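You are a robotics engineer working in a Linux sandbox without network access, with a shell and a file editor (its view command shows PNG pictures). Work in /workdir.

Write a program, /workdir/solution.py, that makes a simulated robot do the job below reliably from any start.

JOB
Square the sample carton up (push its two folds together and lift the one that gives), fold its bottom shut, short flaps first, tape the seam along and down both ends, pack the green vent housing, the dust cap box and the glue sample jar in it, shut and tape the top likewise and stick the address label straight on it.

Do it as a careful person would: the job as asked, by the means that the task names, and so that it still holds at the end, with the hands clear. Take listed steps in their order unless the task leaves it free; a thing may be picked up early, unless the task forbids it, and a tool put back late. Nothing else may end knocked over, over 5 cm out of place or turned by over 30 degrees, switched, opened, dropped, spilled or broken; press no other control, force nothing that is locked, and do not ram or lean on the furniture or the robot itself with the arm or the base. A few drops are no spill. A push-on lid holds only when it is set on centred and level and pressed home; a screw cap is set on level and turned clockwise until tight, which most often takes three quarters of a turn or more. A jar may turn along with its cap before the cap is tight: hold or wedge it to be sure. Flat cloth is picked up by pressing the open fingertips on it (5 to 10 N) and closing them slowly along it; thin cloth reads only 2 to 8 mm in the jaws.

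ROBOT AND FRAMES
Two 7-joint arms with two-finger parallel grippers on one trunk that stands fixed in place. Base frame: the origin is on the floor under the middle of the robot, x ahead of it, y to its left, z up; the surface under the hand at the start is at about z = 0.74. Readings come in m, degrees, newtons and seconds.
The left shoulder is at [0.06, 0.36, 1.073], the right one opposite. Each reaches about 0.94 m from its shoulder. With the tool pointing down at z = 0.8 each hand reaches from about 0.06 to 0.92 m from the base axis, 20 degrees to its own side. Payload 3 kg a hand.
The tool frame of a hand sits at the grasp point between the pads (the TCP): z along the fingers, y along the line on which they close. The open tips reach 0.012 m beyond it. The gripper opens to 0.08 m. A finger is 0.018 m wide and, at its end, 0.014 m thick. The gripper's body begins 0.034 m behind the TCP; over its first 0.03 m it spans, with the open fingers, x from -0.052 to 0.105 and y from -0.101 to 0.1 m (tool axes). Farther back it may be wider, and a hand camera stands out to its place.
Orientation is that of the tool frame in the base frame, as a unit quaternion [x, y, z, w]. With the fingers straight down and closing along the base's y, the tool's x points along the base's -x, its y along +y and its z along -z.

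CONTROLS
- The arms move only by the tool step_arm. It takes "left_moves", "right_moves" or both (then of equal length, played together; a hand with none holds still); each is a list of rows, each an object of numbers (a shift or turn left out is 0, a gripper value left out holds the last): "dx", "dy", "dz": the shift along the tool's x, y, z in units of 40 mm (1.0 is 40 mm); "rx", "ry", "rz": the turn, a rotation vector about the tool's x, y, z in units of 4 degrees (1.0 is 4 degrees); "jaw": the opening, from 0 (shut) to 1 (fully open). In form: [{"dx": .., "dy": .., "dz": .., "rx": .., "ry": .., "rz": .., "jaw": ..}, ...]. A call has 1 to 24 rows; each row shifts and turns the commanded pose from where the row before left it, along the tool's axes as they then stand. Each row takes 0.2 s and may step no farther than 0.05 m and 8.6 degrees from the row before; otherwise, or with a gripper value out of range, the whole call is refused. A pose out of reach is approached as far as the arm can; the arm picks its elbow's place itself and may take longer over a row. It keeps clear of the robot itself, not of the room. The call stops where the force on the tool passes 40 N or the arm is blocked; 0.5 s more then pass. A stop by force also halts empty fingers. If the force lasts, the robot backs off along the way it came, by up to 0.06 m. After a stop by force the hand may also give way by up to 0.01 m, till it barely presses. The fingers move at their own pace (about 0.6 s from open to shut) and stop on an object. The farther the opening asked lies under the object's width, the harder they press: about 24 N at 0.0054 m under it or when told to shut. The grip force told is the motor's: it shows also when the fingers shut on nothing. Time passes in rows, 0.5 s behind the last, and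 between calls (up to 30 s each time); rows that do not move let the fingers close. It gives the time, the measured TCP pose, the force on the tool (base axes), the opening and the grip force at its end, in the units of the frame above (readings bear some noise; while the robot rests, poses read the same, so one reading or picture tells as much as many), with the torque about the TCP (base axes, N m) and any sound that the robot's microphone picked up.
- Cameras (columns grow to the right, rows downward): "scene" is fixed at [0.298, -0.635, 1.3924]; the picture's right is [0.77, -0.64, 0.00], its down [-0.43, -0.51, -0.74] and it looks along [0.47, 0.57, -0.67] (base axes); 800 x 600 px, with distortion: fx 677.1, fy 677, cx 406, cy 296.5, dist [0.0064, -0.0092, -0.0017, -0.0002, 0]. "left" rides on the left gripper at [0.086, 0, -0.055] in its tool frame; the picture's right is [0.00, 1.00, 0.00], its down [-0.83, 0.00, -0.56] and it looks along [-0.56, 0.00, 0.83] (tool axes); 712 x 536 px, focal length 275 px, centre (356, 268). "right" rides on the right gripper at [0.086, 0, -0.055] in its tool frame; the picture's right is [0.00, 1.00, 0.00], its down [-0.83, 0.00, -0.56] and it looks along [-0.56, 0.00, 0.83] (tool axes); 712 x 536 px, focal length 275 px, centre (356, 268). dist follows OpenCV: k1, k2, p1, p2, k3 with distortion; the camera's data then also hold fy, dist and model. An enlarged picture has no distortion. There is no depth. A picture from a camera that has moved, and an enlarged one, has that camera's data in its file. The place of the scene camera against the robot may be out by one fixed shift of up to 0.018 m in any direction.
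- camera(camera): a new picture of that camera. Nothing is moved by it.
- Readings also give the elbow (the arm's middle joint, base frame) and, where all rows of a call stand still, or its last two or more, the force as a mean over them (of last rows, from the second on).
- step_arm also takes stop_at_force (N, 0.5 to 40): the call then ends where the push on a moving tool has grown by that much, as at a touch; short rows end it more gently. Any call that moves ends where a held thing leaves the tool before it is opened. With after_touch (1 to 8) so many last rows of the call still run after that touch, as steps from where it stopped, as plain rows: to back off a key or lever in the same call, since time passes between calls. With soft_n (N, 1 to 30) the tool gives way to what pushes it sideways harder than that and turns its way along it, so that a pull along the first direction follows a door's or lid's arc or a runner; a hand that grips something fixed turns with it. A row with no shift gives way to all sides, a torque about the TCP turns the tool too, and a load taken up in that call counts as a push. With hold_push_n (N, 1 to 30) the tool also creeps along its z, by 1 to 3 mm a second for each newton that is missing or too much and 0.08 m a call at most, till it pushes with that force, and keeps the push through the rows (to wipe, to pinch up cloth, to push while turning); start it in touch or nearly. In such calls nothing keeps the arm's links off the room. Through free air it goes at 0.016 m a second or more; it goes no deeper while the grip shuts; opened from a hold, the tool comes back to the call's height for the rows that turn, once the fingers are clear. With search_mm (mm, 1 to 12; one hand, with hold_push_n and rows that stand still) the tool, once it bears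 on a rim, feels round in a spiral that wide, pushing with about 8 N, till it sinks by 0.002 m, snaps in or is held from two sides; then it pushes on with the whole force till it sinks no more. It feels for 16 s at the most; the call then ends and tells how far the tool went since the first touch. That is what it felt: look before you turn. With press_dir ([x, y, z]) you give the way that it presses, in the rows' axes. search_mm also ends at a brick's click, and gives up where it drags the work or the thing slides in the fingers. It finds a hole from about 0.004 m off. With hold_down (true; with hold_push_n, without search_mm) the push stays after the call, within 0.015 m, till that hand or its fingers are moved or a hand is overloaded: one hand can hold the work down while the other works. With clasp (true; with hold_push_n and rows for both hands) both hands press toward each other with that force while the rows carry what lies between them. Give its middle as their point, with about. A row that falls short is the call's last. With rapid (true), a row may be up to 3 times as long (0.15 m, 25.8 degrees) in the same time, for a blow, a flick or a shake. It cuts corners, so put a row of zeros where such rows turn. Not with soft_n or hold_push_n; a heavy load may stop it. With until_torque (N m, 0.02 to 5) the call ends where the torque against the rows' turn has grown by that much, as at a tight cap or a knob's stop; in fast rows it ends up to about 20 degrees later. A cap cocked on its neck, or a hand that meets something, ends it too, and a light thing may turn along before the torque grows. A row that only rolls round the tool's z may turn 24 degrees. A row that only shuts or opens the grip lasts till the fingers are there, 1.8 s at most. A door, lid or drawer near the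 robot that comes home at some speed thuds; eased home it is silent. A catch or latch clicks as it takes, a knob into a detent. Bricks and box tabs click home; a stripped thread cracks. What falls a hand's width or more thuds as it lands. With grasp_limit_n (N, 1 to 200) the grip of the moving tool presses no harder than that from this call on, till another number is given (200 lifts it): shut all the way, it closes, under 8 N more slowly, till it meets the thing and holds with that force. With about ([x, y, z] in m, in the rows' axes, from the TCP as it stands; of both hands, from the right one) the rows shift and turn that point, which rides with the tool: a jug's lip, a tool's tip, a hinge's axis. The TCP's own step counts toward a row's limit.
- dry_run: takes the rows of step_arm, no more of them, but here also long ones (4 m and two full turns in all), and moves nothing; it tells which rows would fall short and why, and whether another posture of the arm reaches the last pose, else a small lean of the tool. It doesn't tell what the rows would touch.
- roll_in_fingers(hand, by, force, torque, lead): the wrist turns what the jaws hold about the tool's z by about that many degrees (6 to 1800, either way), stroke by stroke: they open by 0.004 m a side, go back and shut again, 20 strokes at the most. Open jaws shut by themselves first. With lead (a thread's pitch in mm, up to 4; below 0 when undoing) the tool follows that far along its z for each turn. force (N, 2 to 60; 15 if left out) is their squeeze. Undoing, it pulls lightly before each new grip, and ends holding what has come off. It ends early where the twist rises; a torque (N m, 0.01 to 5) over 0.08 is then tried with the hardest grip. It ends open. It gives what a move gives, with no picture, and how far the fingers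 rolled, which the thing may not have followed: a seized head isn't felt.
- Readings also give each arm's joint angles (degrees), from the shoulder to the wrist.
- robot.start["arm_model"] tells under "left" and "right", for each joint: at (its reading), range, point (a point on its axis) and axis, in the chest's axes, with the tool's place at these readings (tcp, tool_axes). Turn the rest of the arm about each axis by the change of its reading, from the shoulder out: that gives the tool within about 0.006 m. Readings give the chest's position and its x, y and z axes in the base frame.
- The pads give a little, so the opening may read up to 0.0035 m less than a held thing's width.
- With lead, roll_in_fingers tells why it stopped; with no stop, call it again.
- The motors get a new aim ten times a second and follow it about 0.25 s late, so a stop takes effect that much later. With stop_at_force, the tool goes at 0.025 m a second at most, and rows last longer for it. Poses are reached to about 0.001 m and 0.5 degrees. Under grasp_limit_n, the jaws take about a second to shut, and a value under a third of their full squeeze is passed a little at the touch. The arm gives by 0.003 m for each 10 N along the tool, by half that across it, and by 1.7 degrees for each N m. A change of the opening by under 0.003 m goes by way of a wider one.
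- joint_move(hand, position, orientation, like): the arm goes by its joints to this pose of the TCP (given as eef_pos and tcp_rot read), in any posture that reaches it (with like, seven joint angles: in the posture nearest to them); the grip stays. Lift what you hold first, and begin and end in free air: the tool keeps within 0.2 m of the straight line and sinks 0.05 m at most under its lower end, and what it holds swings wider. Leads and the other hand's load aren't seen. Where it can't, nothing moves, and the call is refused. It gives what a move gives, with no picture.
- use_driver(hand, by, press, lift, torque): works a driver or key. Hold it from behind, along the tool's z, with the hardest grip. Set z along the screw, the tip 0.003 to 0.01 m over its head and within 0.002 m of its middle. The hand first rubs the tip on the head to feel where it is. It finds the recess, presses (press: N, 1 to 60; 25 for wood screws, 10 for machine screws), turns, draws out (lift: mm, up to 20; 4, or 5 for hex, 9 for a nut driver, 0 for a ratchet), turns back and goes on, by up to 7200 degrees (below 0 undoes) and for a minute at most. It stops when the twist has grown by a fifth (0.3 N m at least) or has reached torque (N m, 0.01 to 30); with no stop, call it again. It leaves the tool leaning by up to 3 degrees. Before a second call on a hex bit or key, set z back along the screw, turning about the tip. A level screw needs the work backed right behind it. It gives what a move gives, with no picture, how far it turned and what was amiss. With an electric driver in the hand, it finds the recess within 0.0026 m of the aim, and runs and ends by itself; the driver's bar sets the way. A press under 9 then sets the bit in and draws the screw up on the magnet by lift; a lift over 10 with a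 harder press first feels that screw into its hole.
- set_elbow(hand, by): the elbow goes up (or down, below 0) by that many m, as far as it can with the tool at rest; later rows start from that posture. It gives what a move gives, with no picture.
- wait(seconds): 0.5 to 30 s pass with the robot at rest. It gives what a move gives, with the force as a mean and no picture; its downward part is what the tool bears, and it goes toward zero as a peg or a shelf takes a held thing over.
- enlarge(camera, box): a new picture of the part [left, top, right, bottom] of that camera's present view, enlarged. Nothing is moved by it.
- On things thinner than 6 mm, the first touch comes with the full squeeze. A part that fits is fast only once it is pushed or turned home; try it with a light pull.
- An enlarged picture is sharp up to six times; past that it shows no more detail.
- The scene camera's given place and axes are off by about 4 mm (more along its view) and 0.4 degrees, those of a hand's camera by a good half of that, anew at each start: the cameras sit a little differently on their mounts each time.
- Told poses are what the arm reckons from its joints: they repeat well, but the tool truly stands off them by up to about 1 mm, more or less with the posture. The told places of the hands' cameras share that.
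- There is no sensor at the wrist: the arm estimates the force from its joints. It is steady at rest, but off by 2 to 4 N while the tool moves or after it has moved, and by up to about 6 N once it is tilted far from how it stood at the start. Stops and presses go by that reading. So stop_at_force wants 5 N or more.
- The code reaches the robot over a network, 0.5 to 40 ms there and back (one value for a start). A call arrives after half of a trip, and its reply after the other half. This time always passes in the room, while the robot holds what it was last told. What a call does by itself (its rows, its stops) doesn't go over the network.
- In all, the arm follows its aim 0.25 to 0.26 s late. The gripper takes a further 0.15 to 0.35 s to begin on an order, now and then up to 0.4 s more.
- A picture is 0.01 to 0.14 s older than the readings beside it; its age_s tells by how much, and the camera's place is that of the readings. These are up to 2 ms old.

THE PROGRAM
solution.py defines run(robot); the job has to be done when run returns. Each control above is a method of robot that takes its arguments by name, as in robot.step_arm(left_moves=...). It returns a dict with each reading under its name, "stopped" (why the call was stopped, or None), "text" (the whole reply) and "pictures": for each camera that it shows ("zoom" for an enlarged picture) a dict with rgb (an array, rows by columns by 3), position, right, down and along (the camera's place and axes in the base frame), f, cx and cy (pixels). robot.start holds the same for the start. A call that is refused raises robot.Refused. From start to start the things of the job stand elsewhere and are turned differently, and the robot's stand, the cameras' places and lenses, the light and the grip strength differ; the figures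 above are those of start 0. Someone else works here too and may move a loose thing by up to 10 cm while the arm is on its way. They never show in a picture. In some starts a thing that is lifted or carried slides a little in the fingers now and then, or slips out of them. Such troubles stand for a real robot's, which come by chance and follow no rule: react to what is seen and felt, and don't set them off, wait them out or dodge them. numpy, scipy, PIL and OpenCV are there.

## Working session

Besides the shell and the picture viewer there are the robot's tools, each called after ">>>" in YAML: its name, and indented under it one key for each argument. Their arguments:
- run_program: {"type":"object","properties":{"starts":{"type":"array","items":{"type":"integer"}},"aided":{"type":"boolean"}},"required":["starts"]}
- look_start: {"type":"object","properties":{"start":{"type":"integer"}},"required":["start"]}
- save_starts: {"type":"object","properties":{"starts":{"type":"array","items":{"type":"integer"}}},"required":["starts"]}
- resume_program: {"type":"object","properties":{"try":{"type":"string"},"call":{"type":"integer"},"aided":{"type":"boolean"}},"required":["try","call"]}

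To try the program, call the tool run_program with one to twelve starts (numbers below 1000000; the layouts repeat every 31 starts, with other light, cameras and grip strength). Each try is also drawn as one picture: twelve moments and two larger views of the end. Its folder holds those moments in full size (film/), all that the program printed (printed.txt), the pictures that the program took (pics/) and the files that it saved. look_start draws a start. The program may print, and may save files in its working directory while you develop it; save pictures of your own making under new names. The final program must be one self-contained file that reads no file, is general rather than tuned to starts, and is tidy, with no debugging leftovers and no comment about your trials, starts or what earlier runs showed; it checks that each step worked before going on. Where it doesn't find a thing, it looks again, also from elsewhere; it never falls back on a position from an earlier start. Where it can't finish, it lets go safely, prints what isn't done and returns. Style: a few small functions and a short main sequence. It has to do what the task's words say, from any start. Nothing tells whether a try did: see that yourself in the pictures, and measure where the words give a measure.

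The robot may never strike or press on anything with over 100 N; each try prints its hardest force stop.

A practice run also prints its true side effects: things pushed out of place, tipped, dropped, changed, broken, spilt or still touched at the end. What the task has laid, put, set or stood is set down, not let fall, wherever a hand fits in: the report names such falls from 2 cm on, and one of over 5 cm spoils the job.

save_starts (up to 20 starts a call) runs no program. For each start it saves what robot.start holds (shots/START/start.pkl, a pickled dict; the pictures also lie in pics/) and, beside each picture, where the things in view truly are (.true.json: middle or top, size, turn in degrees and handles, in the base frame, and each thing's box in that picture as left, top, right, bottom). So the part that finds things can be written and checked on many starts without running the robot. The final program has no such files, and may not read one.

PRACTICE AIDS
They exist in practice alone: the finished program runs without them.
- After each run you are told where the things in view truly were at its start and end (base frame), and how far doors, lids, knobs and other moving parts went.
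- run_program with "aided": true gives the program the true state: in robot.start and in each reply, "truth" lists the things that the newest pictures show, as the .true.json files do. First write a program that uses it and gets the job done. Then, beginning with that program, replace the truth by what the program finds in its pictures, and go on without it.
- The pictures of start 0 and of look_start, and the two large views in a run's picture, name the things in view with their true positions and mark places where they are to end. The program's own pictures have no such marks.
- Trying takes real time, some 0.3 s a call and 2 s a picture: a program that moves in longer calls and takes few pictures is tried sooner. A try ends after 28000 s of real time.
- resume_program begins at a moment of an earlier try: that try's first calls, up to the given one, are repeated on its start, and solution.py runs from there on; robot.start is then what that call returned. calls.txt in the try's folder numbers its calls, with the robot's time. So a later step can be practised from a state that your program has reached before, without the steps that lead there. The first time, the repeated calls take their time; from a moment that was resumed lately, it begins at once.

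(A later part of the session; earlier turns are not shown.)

View /workdir/v/sheet0.jpg

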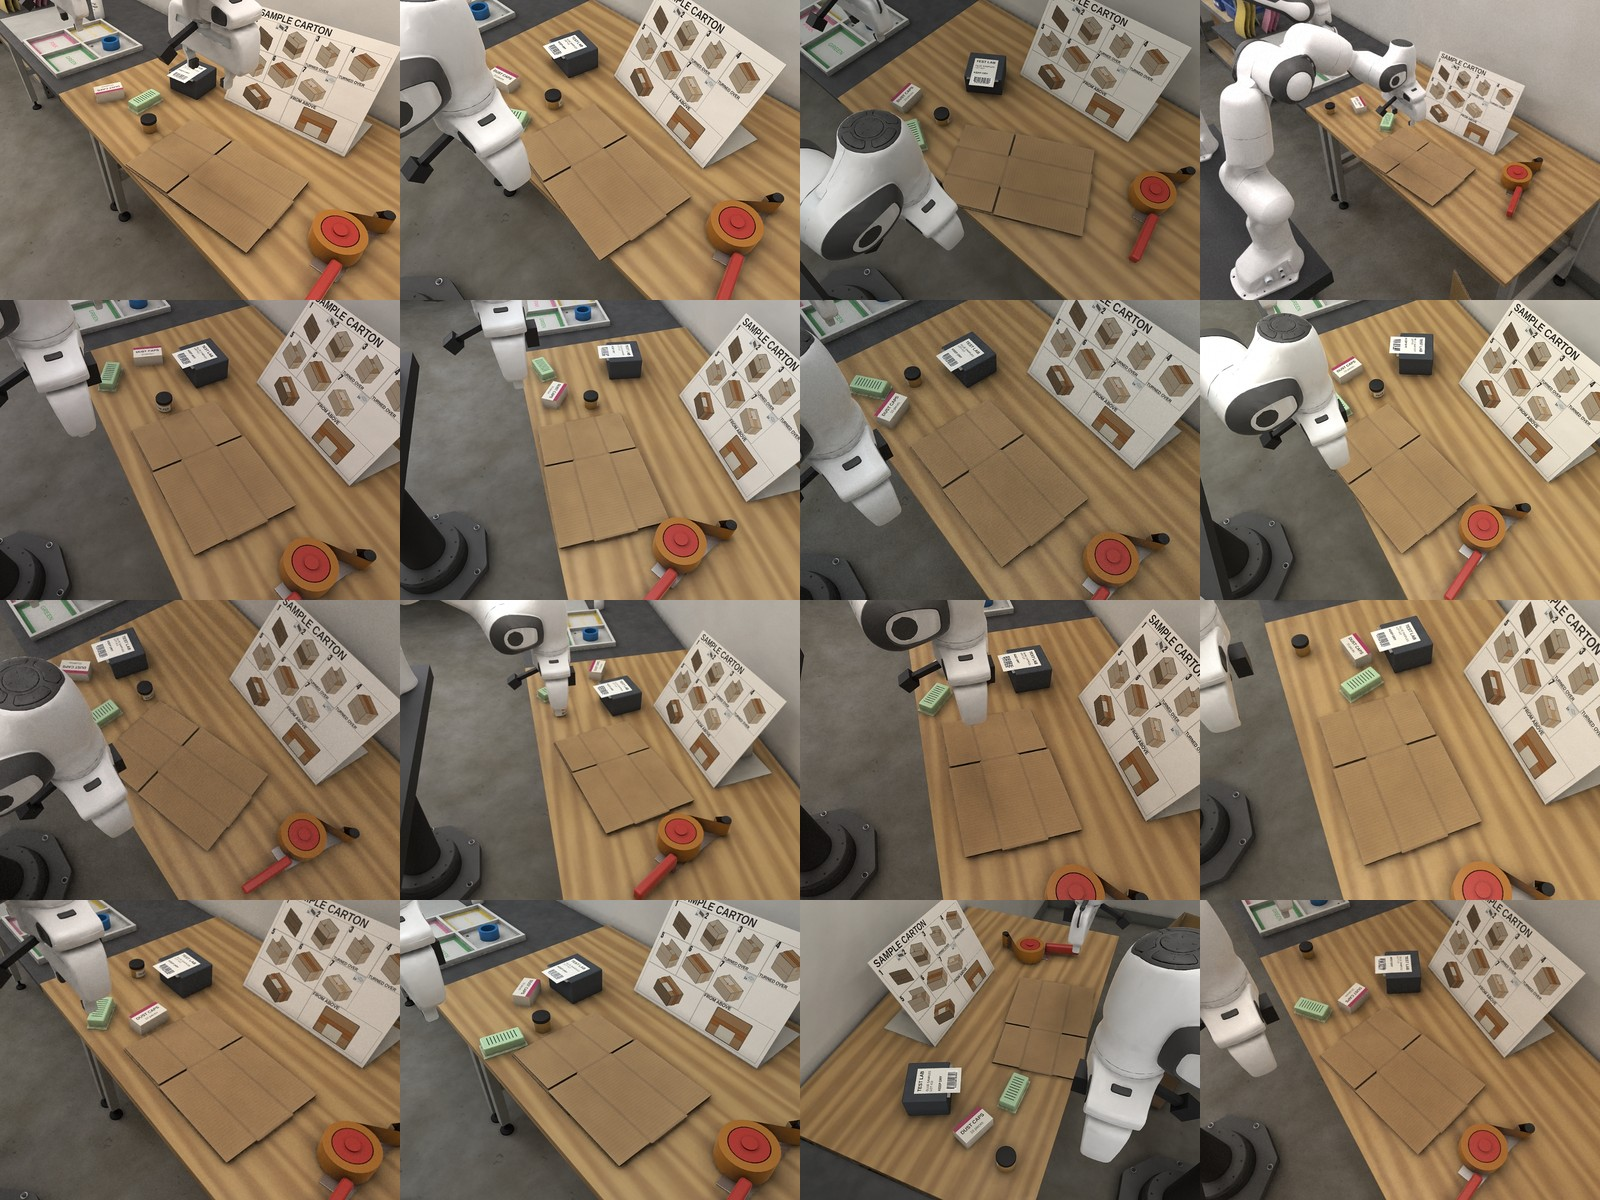

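View /workdir/v/sheet1.jpg

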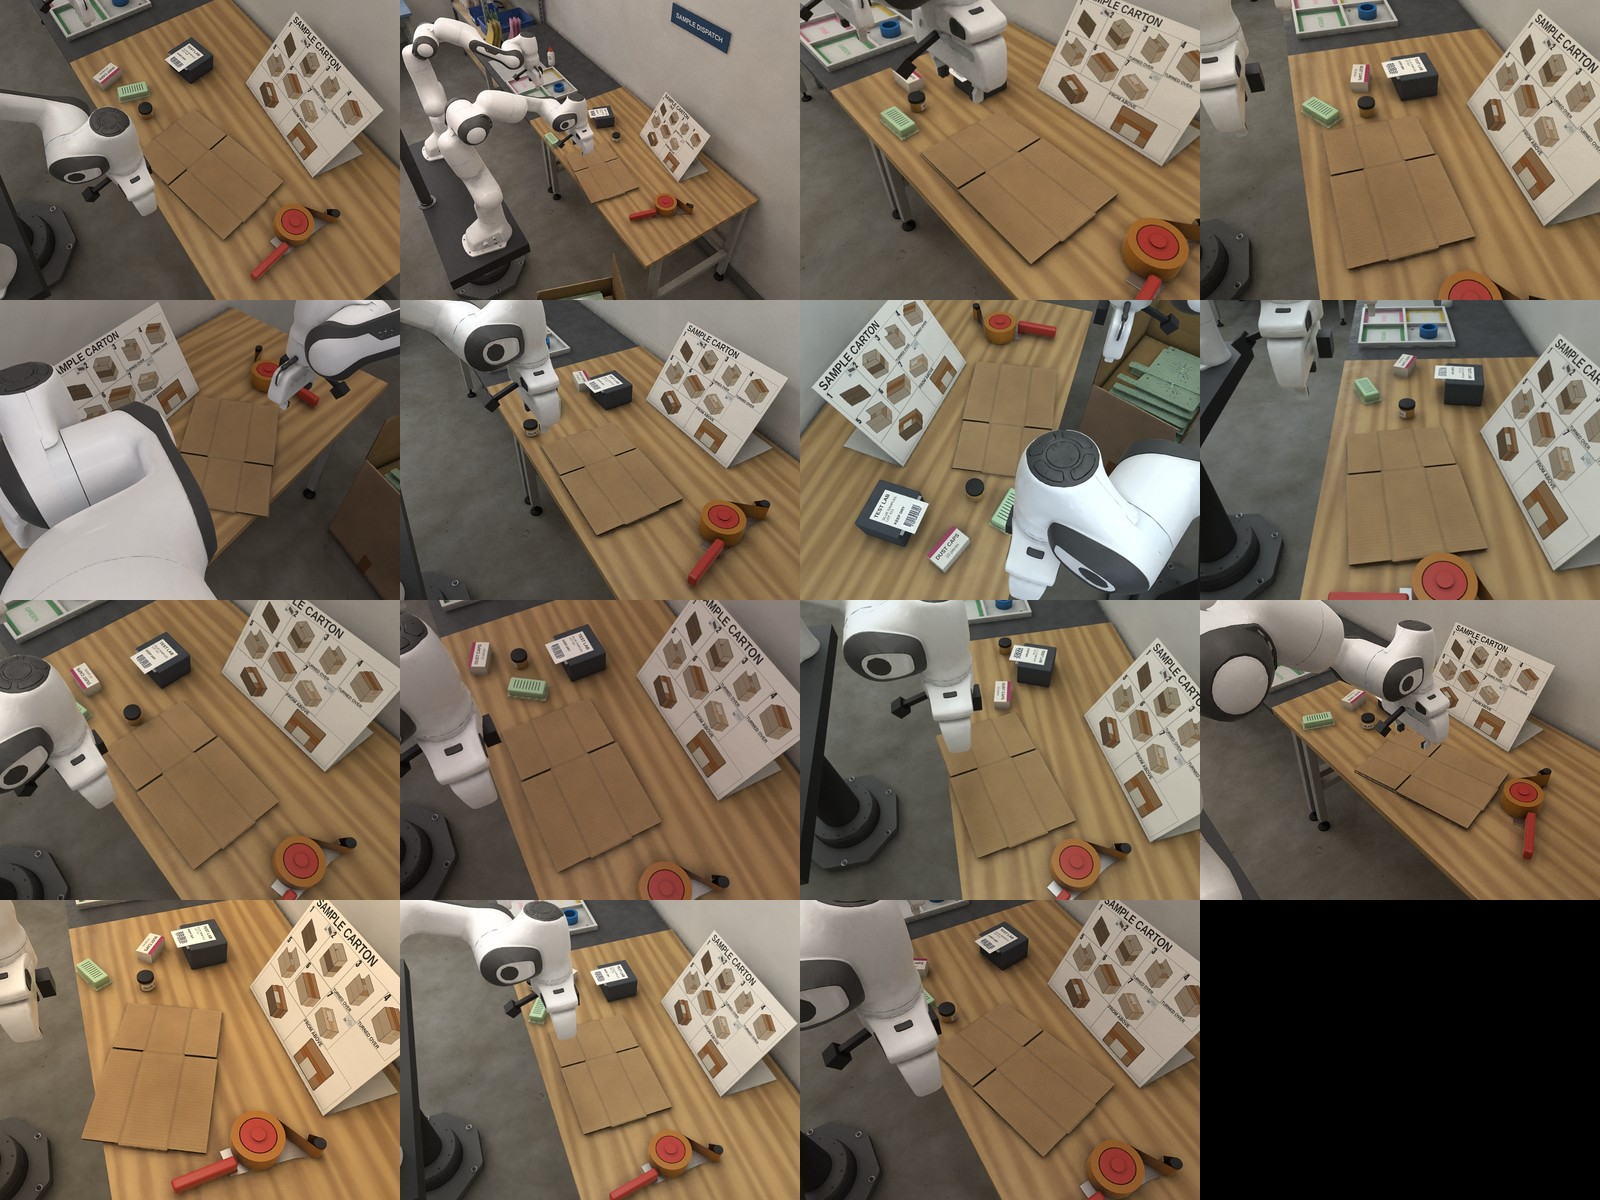

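```bash
cd /workdir; mkdir -p dev; cat > dev/lib0.py <<'EOF'
import json, pickle, time
import numpy as np
import cv2
from scipy.spatial.transform import Rotation as Rot

def pose(r, h):
    return np.array(r[h + "_eef_pos"]), Rot.from_quat(r[h + "_tcp_rot"]).as_matrix()

def rz(d): return Rot.from_euler("z", d, degrees=True).as_matrix()
def ry(d): return Rot.from_euler("y", d, degrees=True).as_matrix()
def rx(d): return Rot.from_euler("x", d, degrees=True).as_matrix()
DOWN = np.diag([-1.0, 1.0, -1.0])

def rows(p0, R0, p1, R1, n, jaw=None):
    out = []
    rv = Rot.from_matrix(R0.T @ R1).as_rotvec()
    R = R0
    for i in range(n):
        d = R.T @ ((p1 - p0) / n) / 0.04
        w = np.degrees(rv / n) / 4
        row = dict(dx=d[0], dy=d[1], dz=d[2], rx=w[0], ry=w[1], rz=w[2])
        if jaw is not None: row["jaw"] = jaw
        out.append({k: float(v) for k, v in row.items()})
        R = R @ Rot.from_rotvec(rv / n).as_matrix()
    return out

class B:
    def __init__(s, robot):
        s.robot = robot; s.r = robot.start
    def go(s, h, p, R=None, jaw=None, step=0.045, **kw):
        p0, R0 = pose(s.r, h)
        p = np.array(p, float)
        if R is None: R = R0
        n = int(max(1, np.ceil(np.linalg.norm(p - p0) / step), np.ceil(np.degrees(Rot.from_matrix(R0.T @ R).magnitude()) / 8)))
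        rr = rows(p0, R0, p, R, n, jaw)
        for i in range(0, n, 24):
            t = time.time()
            s.r = s.robot.step_arm(**{h + "_moves": rr[i:i + 24]}, **kw)
            print("go", h, np.round(p, 3), "->", s.r[h + "_eef_pos"], s.r["stopped"], s.r[h + "_force"], s.r[h + "_joint angles"], list(s.r["pictures"]), round(time.time() - t, 2))
            if s.r["stopped"]: break
        return s.r
EOF
cat > dev/e1.py <<'EOF'

def run(robot):
    b = B(robot)
    T = {t["name"]: t for t in robot.start["truth"]}
    print(T.keys())
    r = b.go("right", [0.75, -0.2, 1.1], ry(-30) @ DOWN)
    print(r["text"]); print(r.keys())
    robot.camera(camera="right")
    robot.enlarge(camera="scene", box=[480, 0, 800, 240])
    robot.enlarge(camera="scene", box=[480, 140, 800, 380])
    r = b.go("right", [0.72, -0.6, 1.0], ry(30) @ DOWN)
    r = robot.camera(camera="right")
    print(r["truth"])
    T.update({t["name"]: t for t in r["truth"]})
    g = np.array(T["red tape gun"]["centre"])
    b.go("right", [g[0]+0.03, g[1], 0.86], ry(30) @ DOWN)
    robot.camera(camera="right")
    robot.enlarge(camera="right", box=[206, 50, 506, 350])
    b.go("right", [g[0]+0.0, g[1]+0.1, 0.86], rz(-70) @ DOWN)
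    robot.camera(camera="right")
    b.go("right", [g[0]+0.0, g[1]-0.1, 0.86], rz(70) @ DOWN)
    robot.camera(camera="right")
    b.go("right", [0.6, -0.4, 1.0], DOWN)
    l = np.array(T["address label"]["centre"])
    b.go("left", [l[0] - 0.12, l[1], 0.87], DOWN)
    r = robot.camera(camera="left")
    print(r["truth"])
    b.go("left", [l[0] - 0.1, l[1] + 0.12, 0.85], rz(-60) @ ry(-20) @ DOWN)
    robot.camera(camera="left")
EOF
cat dev/lib0.py dev/e1.py > solution.py
```

```text
(no output)
```

>>> run_program:
  starts: [4]
  aided: true

```text
start 4: the program ran to its end; ended at 19 s after 18 calls; force stops 0; side effects: none; picture: runs/003_start4/film.png
truly, at the start (base frame, m): sample carton middle [0.73, -0.19, 0.742], turned -90.0 degrees; green vent housing middle [0.619, 0.158, 0.755], turned 58.0 degrees; sample carton inside top [0.685, -0.19, 0.823], turned -90.0 degrees; dust cap box middle [0.758, 0.193, 0.758], turned -18.0 degrees; glue sample jar middle [0.719, -0.031, 0.762], turned -55.0 degrees; address label middle [0.86, 0.06, 0.815], turned -90.0 degrees; sample carton back bottom flap middle [0.639, -0.35, 0.751], turned to 0.0 degrees (shut 90.0, open 0.0); label feeder middle [0.886, 0.06, 0.777], turned -90.0 degrees; sample carton front bottom flap middle [0.639, -0.19, 0.742], turned to 0.0 degrees (shut 90.0, open 0.0); sample carton right bottom flap middle [0.643, -0.39, 0.745], turned to -0.0 degrees (shut 90.0, open 0.0); sample carton left bottom flap middle [0.643, -0.15, 0.748], turned to 0.0 degrees (shut 90.0, open 0.0); sample carton back wall middle [0.73, -0.35, 0.751], turned to 178.0 degrees (shut 90.0, open 0.0); sample carton left wall middle [0.73, -0.15, 0.748], turned to 2.0 degrees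 (shut 90.0, open 0.0); sample carton right wall middle [0.73, -0.39, 0.745], turned to 2.0 degrees (shut 90.0, open 0.0); sample carton left top flap middle [0.817, -0.15, 0.748], turned to 0.0 degrees (shut 90.0, open 0.0)
truly, at the end (base frame, m): sample carton middle [0.73, -0.19, 0.742], turned -90.0 degrees; green vent housing middle [0.619, 0.158, 0.755], turned 58.0 degrees; sample carton inside top [0.685, -0.19, 0.823], turned -90.0 degrees; dust cap box middle [0.758, 0.193, 0.758], turned -18.0 degrees; glue sample jar middle [0.719, -0.031, 0.762], turned -55.0 degrees; address label middle [0.86, 0.06, 0.815], turned -90.0 degrees; label feeder middle [0.886, 0.06, 0.777], turned -90.0 degrees; sample carton back bottom flap middle [0.639, -0.35, 0.751], turned to 0.0 degrees (shut 90.0, open 0.0); sample carton right bottom flap middle [0.643, -0.39, 0.745], turned to -0.0 degrees (shut 90.0, open 0.0); sample carton back wall middle [0.73, -0.35, 0.751], turned to 178.0 degrees (shut 90.0, open 0.0); sample carton right wall middle [0.73, -0.39, 0.745], turned to 2.0 degrees (shut 90.0, open 0.0); sample carton front bottom flap middle [0.639, -0.19, 0.742], turned to 0.0 degrees (shut 90.0, open 0.0); sample carton right top flap middle [0.817, -0.39, 0.745], turned to -0.0 degrees (shut 90.0, open 0.0); sample carton back top flap middle [0.821, -0.35, 0.751], turned to 0.0 degrees (shut 90.0, open 0.0); sample carton left wall middle [0.73, -0.15, 0.748], turned to 2.0 degrees (shut 90.0, open 0.0); sample carton left top flap middle [0.817, -0.15, 0.748], turned to 0.0 degrees (shut 90.0, open 0.0)
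truly, parts that move: sample carton back bottom flap turns from 90 (shut) to 0 (open) degrees: 0 at the start, 0 to 0 on the way, 0 at the end; sample carton front bottom flap turns from 90 (shut) to 0 (open) degrees: 0 at the start, 0 to 0 on the way, 0 at the end; sample carton right bottom flap turns from 90 (shut) to 0 (open) degrees: -0 at the start, -0 to -0 on the way, -0 at the end; sample carton left bottom flap turns from 90 (shut) to 0 (open) degrees: 0 at the start, 0 to 0 on the way, 0 at the end; sample carton back wall turns from 90 (shut) to 0 (open) degrees: 178 at the start, 178 to 178 on the way, 178 at the end; sample carton left wall turns from 90 (shut) to 0 (open) degrees: 2 at the start, 2 to 2 on the way, 2 at the end; sample carton right wall turns from 90 (shut) to 0 (open) degrees: 2 at the start, 2 to 2 on the way, 2 at the end; sample carton left top flap turns from 90 (shut) to 0 (open) degrees: 0 at the start, 0 to 0 on the way, 0 at the end
oot_top_z': [0.74, 0.776]}, {'name': 'glue sample jar', 'centre': [0.719, -0.031, 0.762], 'size': [0.047, 0.047, 0.045], 'yaw': -55.0, 'tilt': 0, 'foot_top_z': [0.74, 0.785]}, {'name': 'address label', 'centre': [0.86, 0.06, 0.815], 'size': [0.076, 0.114, 0.0], 'yaw': -90.0, 'tilt': 0, 'foot_top_z': [0.814, 0.816]}, {'name': 'label feeder', 'centre': [0.886, 0.06, 0.777], 'size': [0.12, 0.118, 0.075], 'yaw': -90.0, 'tilt': 0, 'foot_top_z': [0.74, 0.815]}, {'name': 'sample carton left wall', 'centre': [0.73, -0.15, 0.748], 'moves': 'turns', 'axis': [-1.0, 0.0, 0.0], 'pivot': [0.73, -0.23, 0.749], 'now': 2.0, 'shut_open': [90.0, 0.0]}, {'name': 'sample carton left top flap', 'centre': [0.817, -0.15, 0.748], 'handles': [[0.85, -0.15, 0.748]], 'moves': 'turns', 'axis': [0.0, 1.0, -0.03], 'pivot': [0.777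, -0.15, 0.748], 'now': 0.0, 'shut_open': [90.0, 0.0]}, {'name': 'sample carton back bottom flap', 'centre': [0.639, -0.35, 0.751], 'handles': [[0.606, -0.389, 0.751]], 'moves': 'turns', 'axis': [0.0, -1.0, 0.0], 'pivot': [0.679, -0.35, 0.751], 'now': 0.0, 'shut_open': [90.0, 0.0]}, {'name': 'sample carton right bottom flap', 'centre': [0.643, -0.39, 0.745], 'handles': [[0.61, -0.364, 0.744]], 'moves': 'turns', 'axis': [0.0, 1.0, -0.03], 'pivot': [0.683, -0.39, 0.745], 'now': -0.0, 'shut_open': [90.0, 0.0]}, {'name': 'sample carton left bottom flap', 'centre': [0.643, -0.15, 0.748], 'handles': [[0.61, -0.176, 0.749]], 'moves': 'turns', 'axis': [0.0, -1.0, 0.03], 'pivot': [0.683, -0.15, 0.748], 'now': 0.0, 'shut_open': [90.0, 0.0]}, {'name': 'sample carton back wall', 'centre': [0.73, -0.35, 0.751], 'moves': 'turns', 'axis': [-1.0, 0.0, 0.0], 'pivot': [0.73, -0.47, 0.749], 'now': 178.0, 'shut_open': [90.0, 0.0]}, {'name': 'sample carton right wall', 'centre': [0.73, -0.39, 0.745], 'moves': 'turns', 'axis': [-1.0, 0.0, 0.0], 'pivot': [0.73, -0.31, 0.743], 'now': 2.0, 'shut_open': [90.0, 0.0]}, {'name': 'sample carton front top flap', 'centre': [0.821, -0.19, 0.742], 'handles': [[0.854, -0.19, 0.742]], 'moves': 'turns', 'axis': [0.0, -1.0, 0.0], 'pivot': [0.781, -0.19, 0.742], 'now': 0.0, 'shut_open': [90.0, 0.0]}, {'name': 'sample carton front bottom flap', 'centre': [0.639, -0.19, 0.742], 'handles': [[0.606, -0.151, 0.742]], 'moves': 'turns', 'axis': [0.0, 1.0, 0.0], 'pivot': [0.679, -0.19, 0.742], 'now': 0.0, 'shut_open': [90.0, 0.0]}]
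go left [0.76 0.18 0.85] -> [0.7608, 0.1797, 0.8502] None [-1.2, -0.7, 0.3] [-10.8, 45.0, 26.6, 96.5, -4.8, 29.0, -49.8] [] 1.1
```

```bash
cd /workdir; ls -R runs | head -60; cut -c1-400 runs/003_start4/printed.txt; cat runs/003_start4/calls.txt | cut -c1-300
```

```text
runs:
003_start4

runs/003_start4:
calls.txt
film
film.png
pics
printed.txt
solution.py

runs/003_start4/film:
00_0s.png
01_0s.png
02_6s.png
03_6s.png
04_6s.png
05_13s.png
06_13s.png
07_19s.png
08_19s.png
09_19s.png
10_19s.png
11_19s.png

runs/003_start4/pics:
000_left.json
000_left.png
000_right.json
000_right.png
000_scene.json
000_scene.png
002_right.json
002_right.png
003_zoom.json
003_zoom.png
004_zoom.json
004_zoom.png
006_right.json
006_right.png
009_right.json
009_right.png
010_zoom.json
010_zoom.png
012_right.json
012_right.png
015_right.json
015_right.png
018_left.json
018_left.png
021_left.json
021_left.png
dict_keys(['sample carton', 'green vent housing', 'sample carton inside', 'dust cap box', 'glue sample jar', 'address label', 'sample carton back bottom flap', 'label feeder', 'sample carton front bottom flap', 'sample carton right bottom flap', 'sample carton left bottom flap', 'sample carton back wall', 'sample carton left wall', 'sample carton right wall', 'sample carton left top flap'])
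go right [ 0.75 -0.2   1.1 ] -> [0.7501, -0.1997, 1.1006] None [0.7, 1.3, -1.0] [6.6, 14.4, 7.6, 105.5, -16.2, 32.0, 24.9] [] 1.0
clock: 2.0
left_eef_pos: [0.6234, 0.1441, 1.0222]
left_tcp_rot: [0.0, 1.0, 0.0, 0.0]
left_force: [0.8, -0.3, 0.4]
left_moment: [0.05, 0.16, -0.05]
left_opening: 0.08
left_gripper_force: 0.1
left_joint angles: [16.6, 12.2, 4.7, 110.2, -1.2, 57.6, 21.7]
left_elbow: [0.1987, 0.312, 1.3649]
right_eef_pos: [0.7501, -0.1997, 1.1006]
right_tcp_rot: [-0.002, 0.966, 0.0, 0.258]
right_force: [0.7, 1.3, -1.0]
right_moment: [0.06, -0.2, -0.23]
right_opening: 0.08
right_gripper_force: 0.1
right_joint angles: [6.6, 14.4, 7.6, 105.5, -16.2, 32.0, 24.9]
right_elbow: [0.215, -0.331, 1.359]
right joints allow a turn about the tool's z of: [100.0, -250.0]
chest position: [-0.0002, 0.0, 1.073]
chest axes: [[1.0, 0.0001, 0.0003], [-0.0001, 1.0, 0.0], [-0.0003, 0.0, 1.0]]
dict_keys(['stopped', 'text', 'clock', 'left_eef_pos', 'left_tcp_rot', 'left_force', 'left_moment', 'left_opening', 'left_gripper_force', 'left_joint angles', 'left_elbow', 'right_eef_pos', 'right_tcp_rot', 'right_force', 'right_moment', 'right_opening', 'right_gripper_force', 'right_joint angles', 'right_elbow', "right joints allow a turn about the tool's z of", 'chest position', 'chest axes', 't
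go right [ 0.72 -0.6   1.  ] -> [0.72, -0.5759, 1.0047] None [0.7, 1.7, -0.7] [-15.4, 64.1, -1.1, 24.6, -6.5, 116.5, -17.5] [] 1.63
[{'name': 'sample carton', 'centre': [0.73, -0.19, 0.742], 'size': [0.24, 0.101, 0.004], 'yaw': -90.0, 'tilt': 0, 'foot_top_z': [0.74, 0.743]}, {'name': 'green vent housing', 'centre': [0.619, 0.158, 0.755], 'size': [0.11, 0.054, 0.03], 'yaw': 58.0, 'tilt': 0, 'foot_top_z': [0.74, 0.77]}, {'name': 'sample carton inside', 'top': [0.685, -0.19, 0.823], 'size': [0.228, 0.148], 'yaw': -90.0}, {'name':
go right [ 0.784 -0.616  0.86 ] -> [0.7205, -0.576, 1.0013] None [-0.1, 2.9, -0.6] [-15.4, 64.3, -1.1, 24.9, -6.6, 116.1, -17.5] [] 0.37
go right [ 0.754 -0.516  0.86 ] -> [0.7537, -0.5165, 0.8608] None [0.1, 1.0, -0.8] [-1.5, 43.7, -14.0, 86.9, 12.3, 50.9, 50.5] [] 2.42
go right [ 0.754 -0.716  0.86 ] -> [0.755, -0.7151, 0.8591] None [0.2, 3.4, -0.9] [-32.2, 59.5, 9.1, 57.3, -9.0, 64.2, -94.0] [] 3.72
go right [ 0.6 -0.4  1. ] -> [0.6006, -0.3993, 0.9993] None [0.9, -0.3, -0.1] [-11.5, 3.9, 7.4, 125.0, -0.8, 51.1, -3.0] [] 1.17
go left [0.74 0.06 0.87] -> [0.7398, 0.0601, 0.8697] None [-1.1, -0.4, -0.2] [20.7, 48.4, 4.3, 75.4, -3.8, 56.6, 25.7] [] 0.69
[{'name': 'sample carton', 'centre': [0.73, -0.19, 0.742], 'size': [0.24, 0.101, 0.004], 'yaw': -90.0, 'tilt': 0, 'foot_top_z': [0.74, 0.743]}, {'name': 'green vent housing', 'centre': [0.619, 0.158, 0.755], 'size': [0.11, 0.054, 0.03], 'yaw': 58.0, 'tilt': 0, 'foot_top_z': [0.74, 0.77]}, {'name': 'sample carton inside', 'top': [0.685, -0.19, 0.823], 'size': [0.228, 0.148], 'yaw': -90.0}, {'name':
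go left [0.76 0.18 0.85] -> [0.7608, 0.1797, 0.8502] None [-1.2, -0.7, 0.3] [-10.8, 45.0, 26.6, 96.5, -4.8, 29.0, -49.8] [] 1.1
1 2.0 s step_arm
2 2.0 s camera
3 2.0 s enlarge
4 2.0 s enlarge
5 5.0 s step_arm
6 5.0 s camera
7 5.7 s step_arm
8 5.7 s camera
9 5.8 s enlarge
10 8.4 s step_arm
11 8.4 s camera
12 12.5 s step_arm
13 12.6 s camera
14 15.0 s step_arm
15 16.6 s step_arm
16 16.6 s camera
17 18.8 s step_arm
18 18.9 s camera
```

View /workdir/runs/003_start4/film.png

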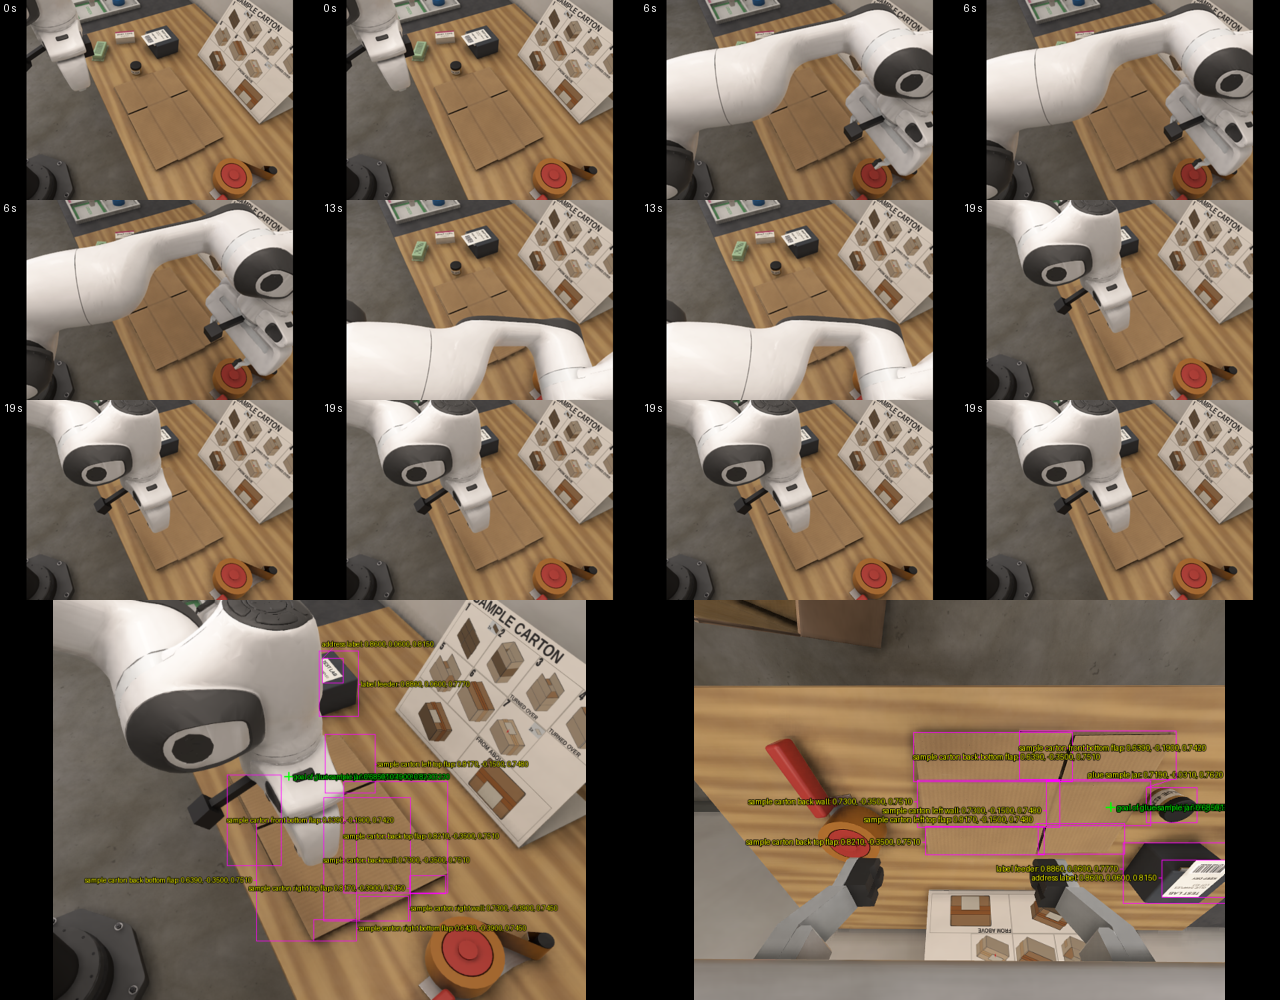

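```bash
cd /workdir; cat > dev/mont.py <<'EOF'
import sys
from PIL import Image, ImageDraw
# usage: mont.py out cols width files...  (suffix :r rotates by 180)
out, cols, W = sys.argv[1], int(sys.argv[2]), int(sys.argv[3])
fs = sys.argv[4:]
H = W * 3 // 4
im = Image.new('RGB', (W * cols, H * ((len(fs) + cols - 1) // cols)))
for i, f in enumerate(fs):
    rot = f.endswith(':r')
    a = Image.open(f[:-2] if rot else f).convert('RGB')
    if rot: a = a.rotate(180)
    k = min(W / a.width, H / a.height)
    a = a.resize((int(a.width * k), int(a.height * k)), Image.LANCZOS)
    ImageDraw.Draw(a).text((3, 3), f.split('/')[-1], fill=(0, 255, 255))
    im.paste(a, ((i % cols) * W, (i // cols) * H))
im.save(out, quality=90)
EOF
P=runs/003_start4/pics; python3 dev/mont.py v/m.jpg 2 712 $P/002_right.png:r $P/012_right.png:r $P/015_right.png:r $P/018_left.png:r $P/021_left.png:r $P/006_right.png:r; python3 -c "
from PIL import Image
a=Image.open('shots/1/pics/000_scene.png').crop((420,0,800,320)); a.resize((1140,960),Image.LANCZOS).save('v/b.jpg')
print(Image.open('$P/003_zoom.png').size)
"; cat $P/003_zoom.json; grep -o "{'name': 'red tape gun[^}]*}" runs/003_start4/printed.txt
```

```text
(800, 602)
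{"position": [0.4812, -0.7246, 1.4912], "right": [0.8878, -0.4601, 0.0], "down": [-0.3606, -0.6958, -0.6212], "along": [0.2858, 0.5515, -0.7836], "f": 1783.4, "cx": -185.0, "cy": 740.7, "age_s": 0.08}{'name': 'red tape gun', 'centre': [0.754, -0.616, 0.769], 'size': [0.307, 0.125, 0.058], 'yaw': 10.0, 'tilt': 0, 'foot_top_z': [0.74, 0.798], 'handles': [[0.665, -0.649, 0.769]]}
```

View /workdir/v/m.jpg

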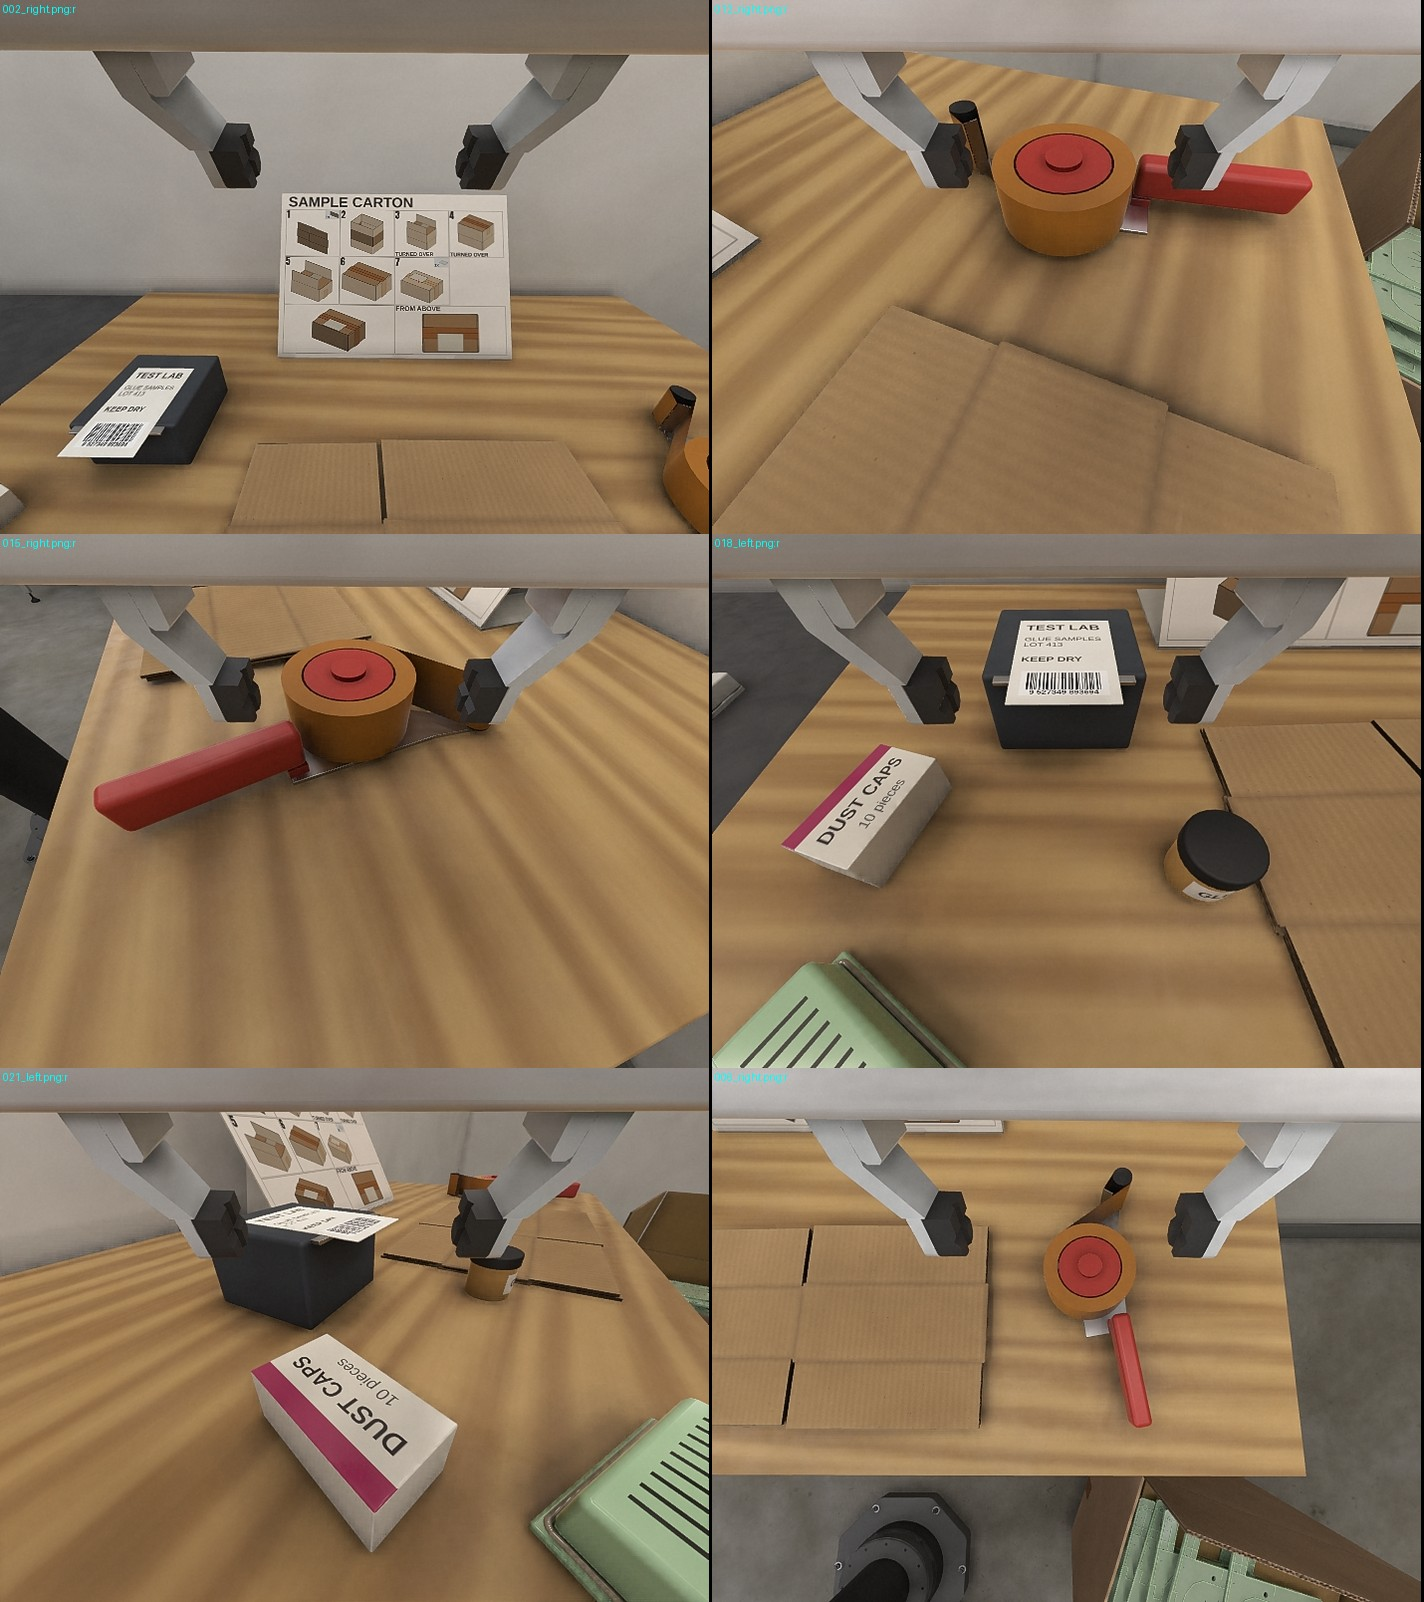

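```bash
cd /workdir; cat >> dev/lib0.py <<'EOF'

def proj(pic, P):
    d = np.atleast_2d(P) - pic["position"]
    z = d @ pic["along"]
    return np.stack([pic["cx"] + pic["f"] * (d @ pic["right"]) / z, pic["cy"] + pic["f"] * (d @ pic["down"]) / z], -1)

def zoom(robot, cam, P, half):
    pic = robot.camera(camera=cam)["pictures"][cam]
    u, v = proj(pic, P)[0]
    k = half * pic["f"] / ((np.array(P) - pic["position"]) @ pic["along"])
    H, W = pic["rgb"].shape[:2]
    box = [int(max(0, u - k)), int(max(0, v - k * .75)), int(min(W, u + k)), int(min(H, v + k * .75))]
    try:
        return robot.enlarge(camera=cam, box=box)
    except robot.Refused as e:
        print("zoom refused", e)
EOF
cat > dev/e1.py <<'EOF'

def run(robot):
    b = B(robot)
    r = b.go("right", [0.85, -0.2, 1.1], ry(-30) @ DOWN)
    zoom(robot, "right", [1.08, -0.26, 0.9], 0.25)
    zoom(robot, "right", [1.1, -0.15, 0.95], 0.12)
    zoom(robot, "right", [1.1, -0.36, 0.95], 0.12)
    zoom(robot, "right", [1.03, -0.26, 0.8], 0.2)
    n = [0.89, -0.635, 0.77]
    b.go("right", [0.8, -0.5, 0.95], rz(-70) @ DOWN)
    b.go("right", [0.88, -0.62, 0.84], rz(-80) @ ry(-10) @ DOWN)
    zoom(robot, "right", n, 0.07)
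    b.go("right", [0.87, -0.63, 0.84], rz(0) @ DOWN)
    zoom(robot, "right", n, 0.07)
    b.go("right", [0.87, -0.63, 0.84], rz(90) @ DOWN)
    zoom(robot, "right", n, 0.07)
    b.go("right", [0.85, -0.63, 0.84], rz(170) @ DOWN)
    zoom(robot, "right", n, 0.07)
    b.go("right", [0.81, -0.63, 0.84], rz(180) @ DOWN)
    zoom(robot, "right", n, 0.07)
EOF
cat dev/lib0.py dev/e1.py > solution.py
```

```text
(no output)
```

>>> run_program:
  starts: [4]
  aided: true

```text
start 4: the program ran to its end; ended at 14 s after 25 calls; force stops 0; side effects: none; picture: runs/004_start4/film.png
truly, at the start (base frame, m): sample carton middle [0.73, -0.19, 0.742], turned -90.0 degrees; green vent housing middle [0.619, 0.158, 0.755], turned 58.0 degrees; sample carton inside top [0.685, -0.19, 0.823], turned -90.0 degrees; dust cap box middle [0.758, 0.193, 0.758], turned -18.0 degrees; glue sample jar middle [0.719, -0.031, 0.762], turned -55.0 degrees; address label middle [0.86, 0.06, 0.815], turned -90.0 degrees; sample carton back bottom flap middle [0.639, -0.35, 0.751], turned to 0.0 degrees (shut 90.0, open 0.0); label feeder middle [0.886, 0.06, 0.777], turned -90.0 degrees; sample carton front bottom flap middle [0.639, -0.19, 0.742], turned to 0.0 degrees (shut 90.0, open 0.0); sample carton right bottom flap middle [0.643, -0.39, 0.745], turned to -0.0 degrees (shut 90.0, open 0.0); sample carton left bottom flap middle [0.643, -0.15, 0.748], turned to 0.0 degrees (shut 90.0, open 0.0); sample carton back wall middle [0.73, -0.35, 0.751], turned to 178.0 degrees (shut 90.0, open 0.0); sample carton left wall middle [0.73, -0.15, 0.748], turned to 2.0 degrees (shut 90.0, open 0.0); sample carton right wall middle [0.73, -0.39, 0.745], turned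 to 2.0 degrees (shut 90.0, open 0.0); sample carton left top flap middle [0.817, -0.15, 0.748], turned to 0.0 degrees (shut 90.0, open 0.0)
truly, at the end (base frame, m): sample carton middle [0.73, -0.19, 0.742], turned -90.0 degrees; green vent housing middle [0.619, 0.158, 0.755], turned 58.0 degrees; sample carton inside top [0.685, -0.19, 0.823], turned -90.0 degrees; dust cap box middle [0.758, 0.193, 0.758], turned -18.0 degrees; glue sample jar middle [0.719, -0.031, 0.762], turned -55.0 degrees; address label middle [0.86, 0.06, 0.815], turned -90.0 degrees; red tape gun middle [0.754, -0.616, 0.769], turned 10.0 degrees; sample carton right top flap middle [0.817, -0.39, 0.745], turned to -0.0 degrees (shut 90.0, open 0.0); sample carton right wall middle [0.73, -0.39, 0.745], turned to 2.0 degrees (shut 90.0, open 0.0); sample carton back top flap middle [0.821, -0.35, 0.751], turned to 0.0 degrees (shut 90.0, open 0.0); sample carton back wall middle [0.73, -0.35, 0.751], turned to 178.0 degrees (shut 90.0, open 0.0); sample carton right bottom flap middle [0.643, -0.39, 0.745], turned to -0.0 degrees (shut 90.0, open 0.0); sample carton back bottom flap middle [0.639, -0.35, 0.751], turned to 0.0 degrees (shut 90.0, open 0.0); label feeder middle [0.886, 0.06, 0.777], turned -90.0 degrees; sample carton left bottom flap middle [0.643, -0.15, 0.748], turned to 0.0 degrees (shut 90.0, open 0.0); sample carton left wall middle [0.73, -0.15, 0.748], turned to 2.0 degrees (shut 90.0, open 0.0)
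truly, parts that move: sample carton back bottom flap turns from 90 (shut) to 0 (open) degrees: 0 at the start, 0 to 0 on the way, 0 at the end; sample carton front bottom flap turns from 90 (shut) to 0 (open) degrees: 0 at the start, 0 to 0 on the way, 0 at the end; sample carton right bottom flap turns from 90 (shut) to 0 (open) degrees: -0 at the start, -0 to -0 on the way, -0 at the end; sample carton left bottom flap turns from 90 (shut) to 0 (open) degrees: 0 at the start, 0 to 0 on the way, 0 at the end; sample carton back wall turns from 90 (shut) to 0 (open) degrees: 178 at the start, 178 to 178 on the way, 178 at the end; sample carton left wall turns from 90 (shut) to 0 (open) degrees: 2 at the start, 2 to 2 on the way, 2 at the end; sample carton right wall turns from 90 (shut) to 0 (open) degrees: 2 at the start, 2 to 2 on the way, 2 at the end; sample carton left top flap turns from 90 (shut) to 0 (open) degrees: 0 at the start, 0 to 0 on the way, 0 at the end
go right [ 0.85 -0.2   1.1 ] -> [0.8498, -0.2, 1.1004] None [1.7, 1.5, -1.7] [8.6, 32.9, 4.9, 77.2, -13.3, 41.8, 19.9] [] 1.14
go right [ 0.8  -0.5   0.95] -> [0.8025, -0.4986, 0.9485] None [0.9, 1.8, -0.5] [-6.0, 45.2, -6.9, 69.4, 5.8, 65.2, 56.5] [] 1.46
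go right [ 0.88 -0.62  0.84] -> [0.8485, -0.5747, 0.8808] None [0.7, 1.6, -0.2] [-11.3, 74.7, -9.9, 27.0, 4.2, 75.8, 61.4] [] 1.4
go right [ 0.87 -0.63  0.84] -> [0.8487, -0.5756, 0.8793] None [0.8, 2.0, 0.4] [-11.5, 74.7, -9.4, 27.2, 4.0, 75.5, 57.4] [] 1.22
go right [ 0.87 -0.63  0.84] -> [0.8494, -0.5837, 0.8736] None [0.5, 1.1, -1.1] [-13.1, 75.4, -6.6, 26.7, 2.4, 74.3, 33.8] [] 2.58
go right [ 0.85 -0.63  0.84] -> [0.8478, -0.586, 0.8717] None [2.4, 0.4, -0.2] [-13.4, 76.4, -6.4, 25.0, 2.2, 75.3, 41.4] [] 0.89
go right [ 0.81 -0.63  0.84] -> [0.8176, -0.6169, 0.8467] None [1.7, 2.5, -1.1] [4.4, 90.6, -87.0, 38.2, 86.5, 87.3, 119.1] [] 2.0
```

```bash
cd /workdir; P=runs/004_start4/pics; ls $P | grep zoom.png | tr '\n' ' '; F=$(ls $P/*zoom.png | head -4 | sed 's/$/:r/'); python3 dev/mont.py v/m.jpg 2 760 $F; F=$(ls $P/*zoom.png | tail -n +5 | sed 's/$/:r/'); python3 dev/mont.py v/m2.jpg 3 520 $F
```

```text
003_zoom.png 005_zoom.png 007_zoom.png 009_zoom.png 014_zoom.png 017_zoom.png 020_zoom.png 023_zoom.png 027_zoom.png 
```

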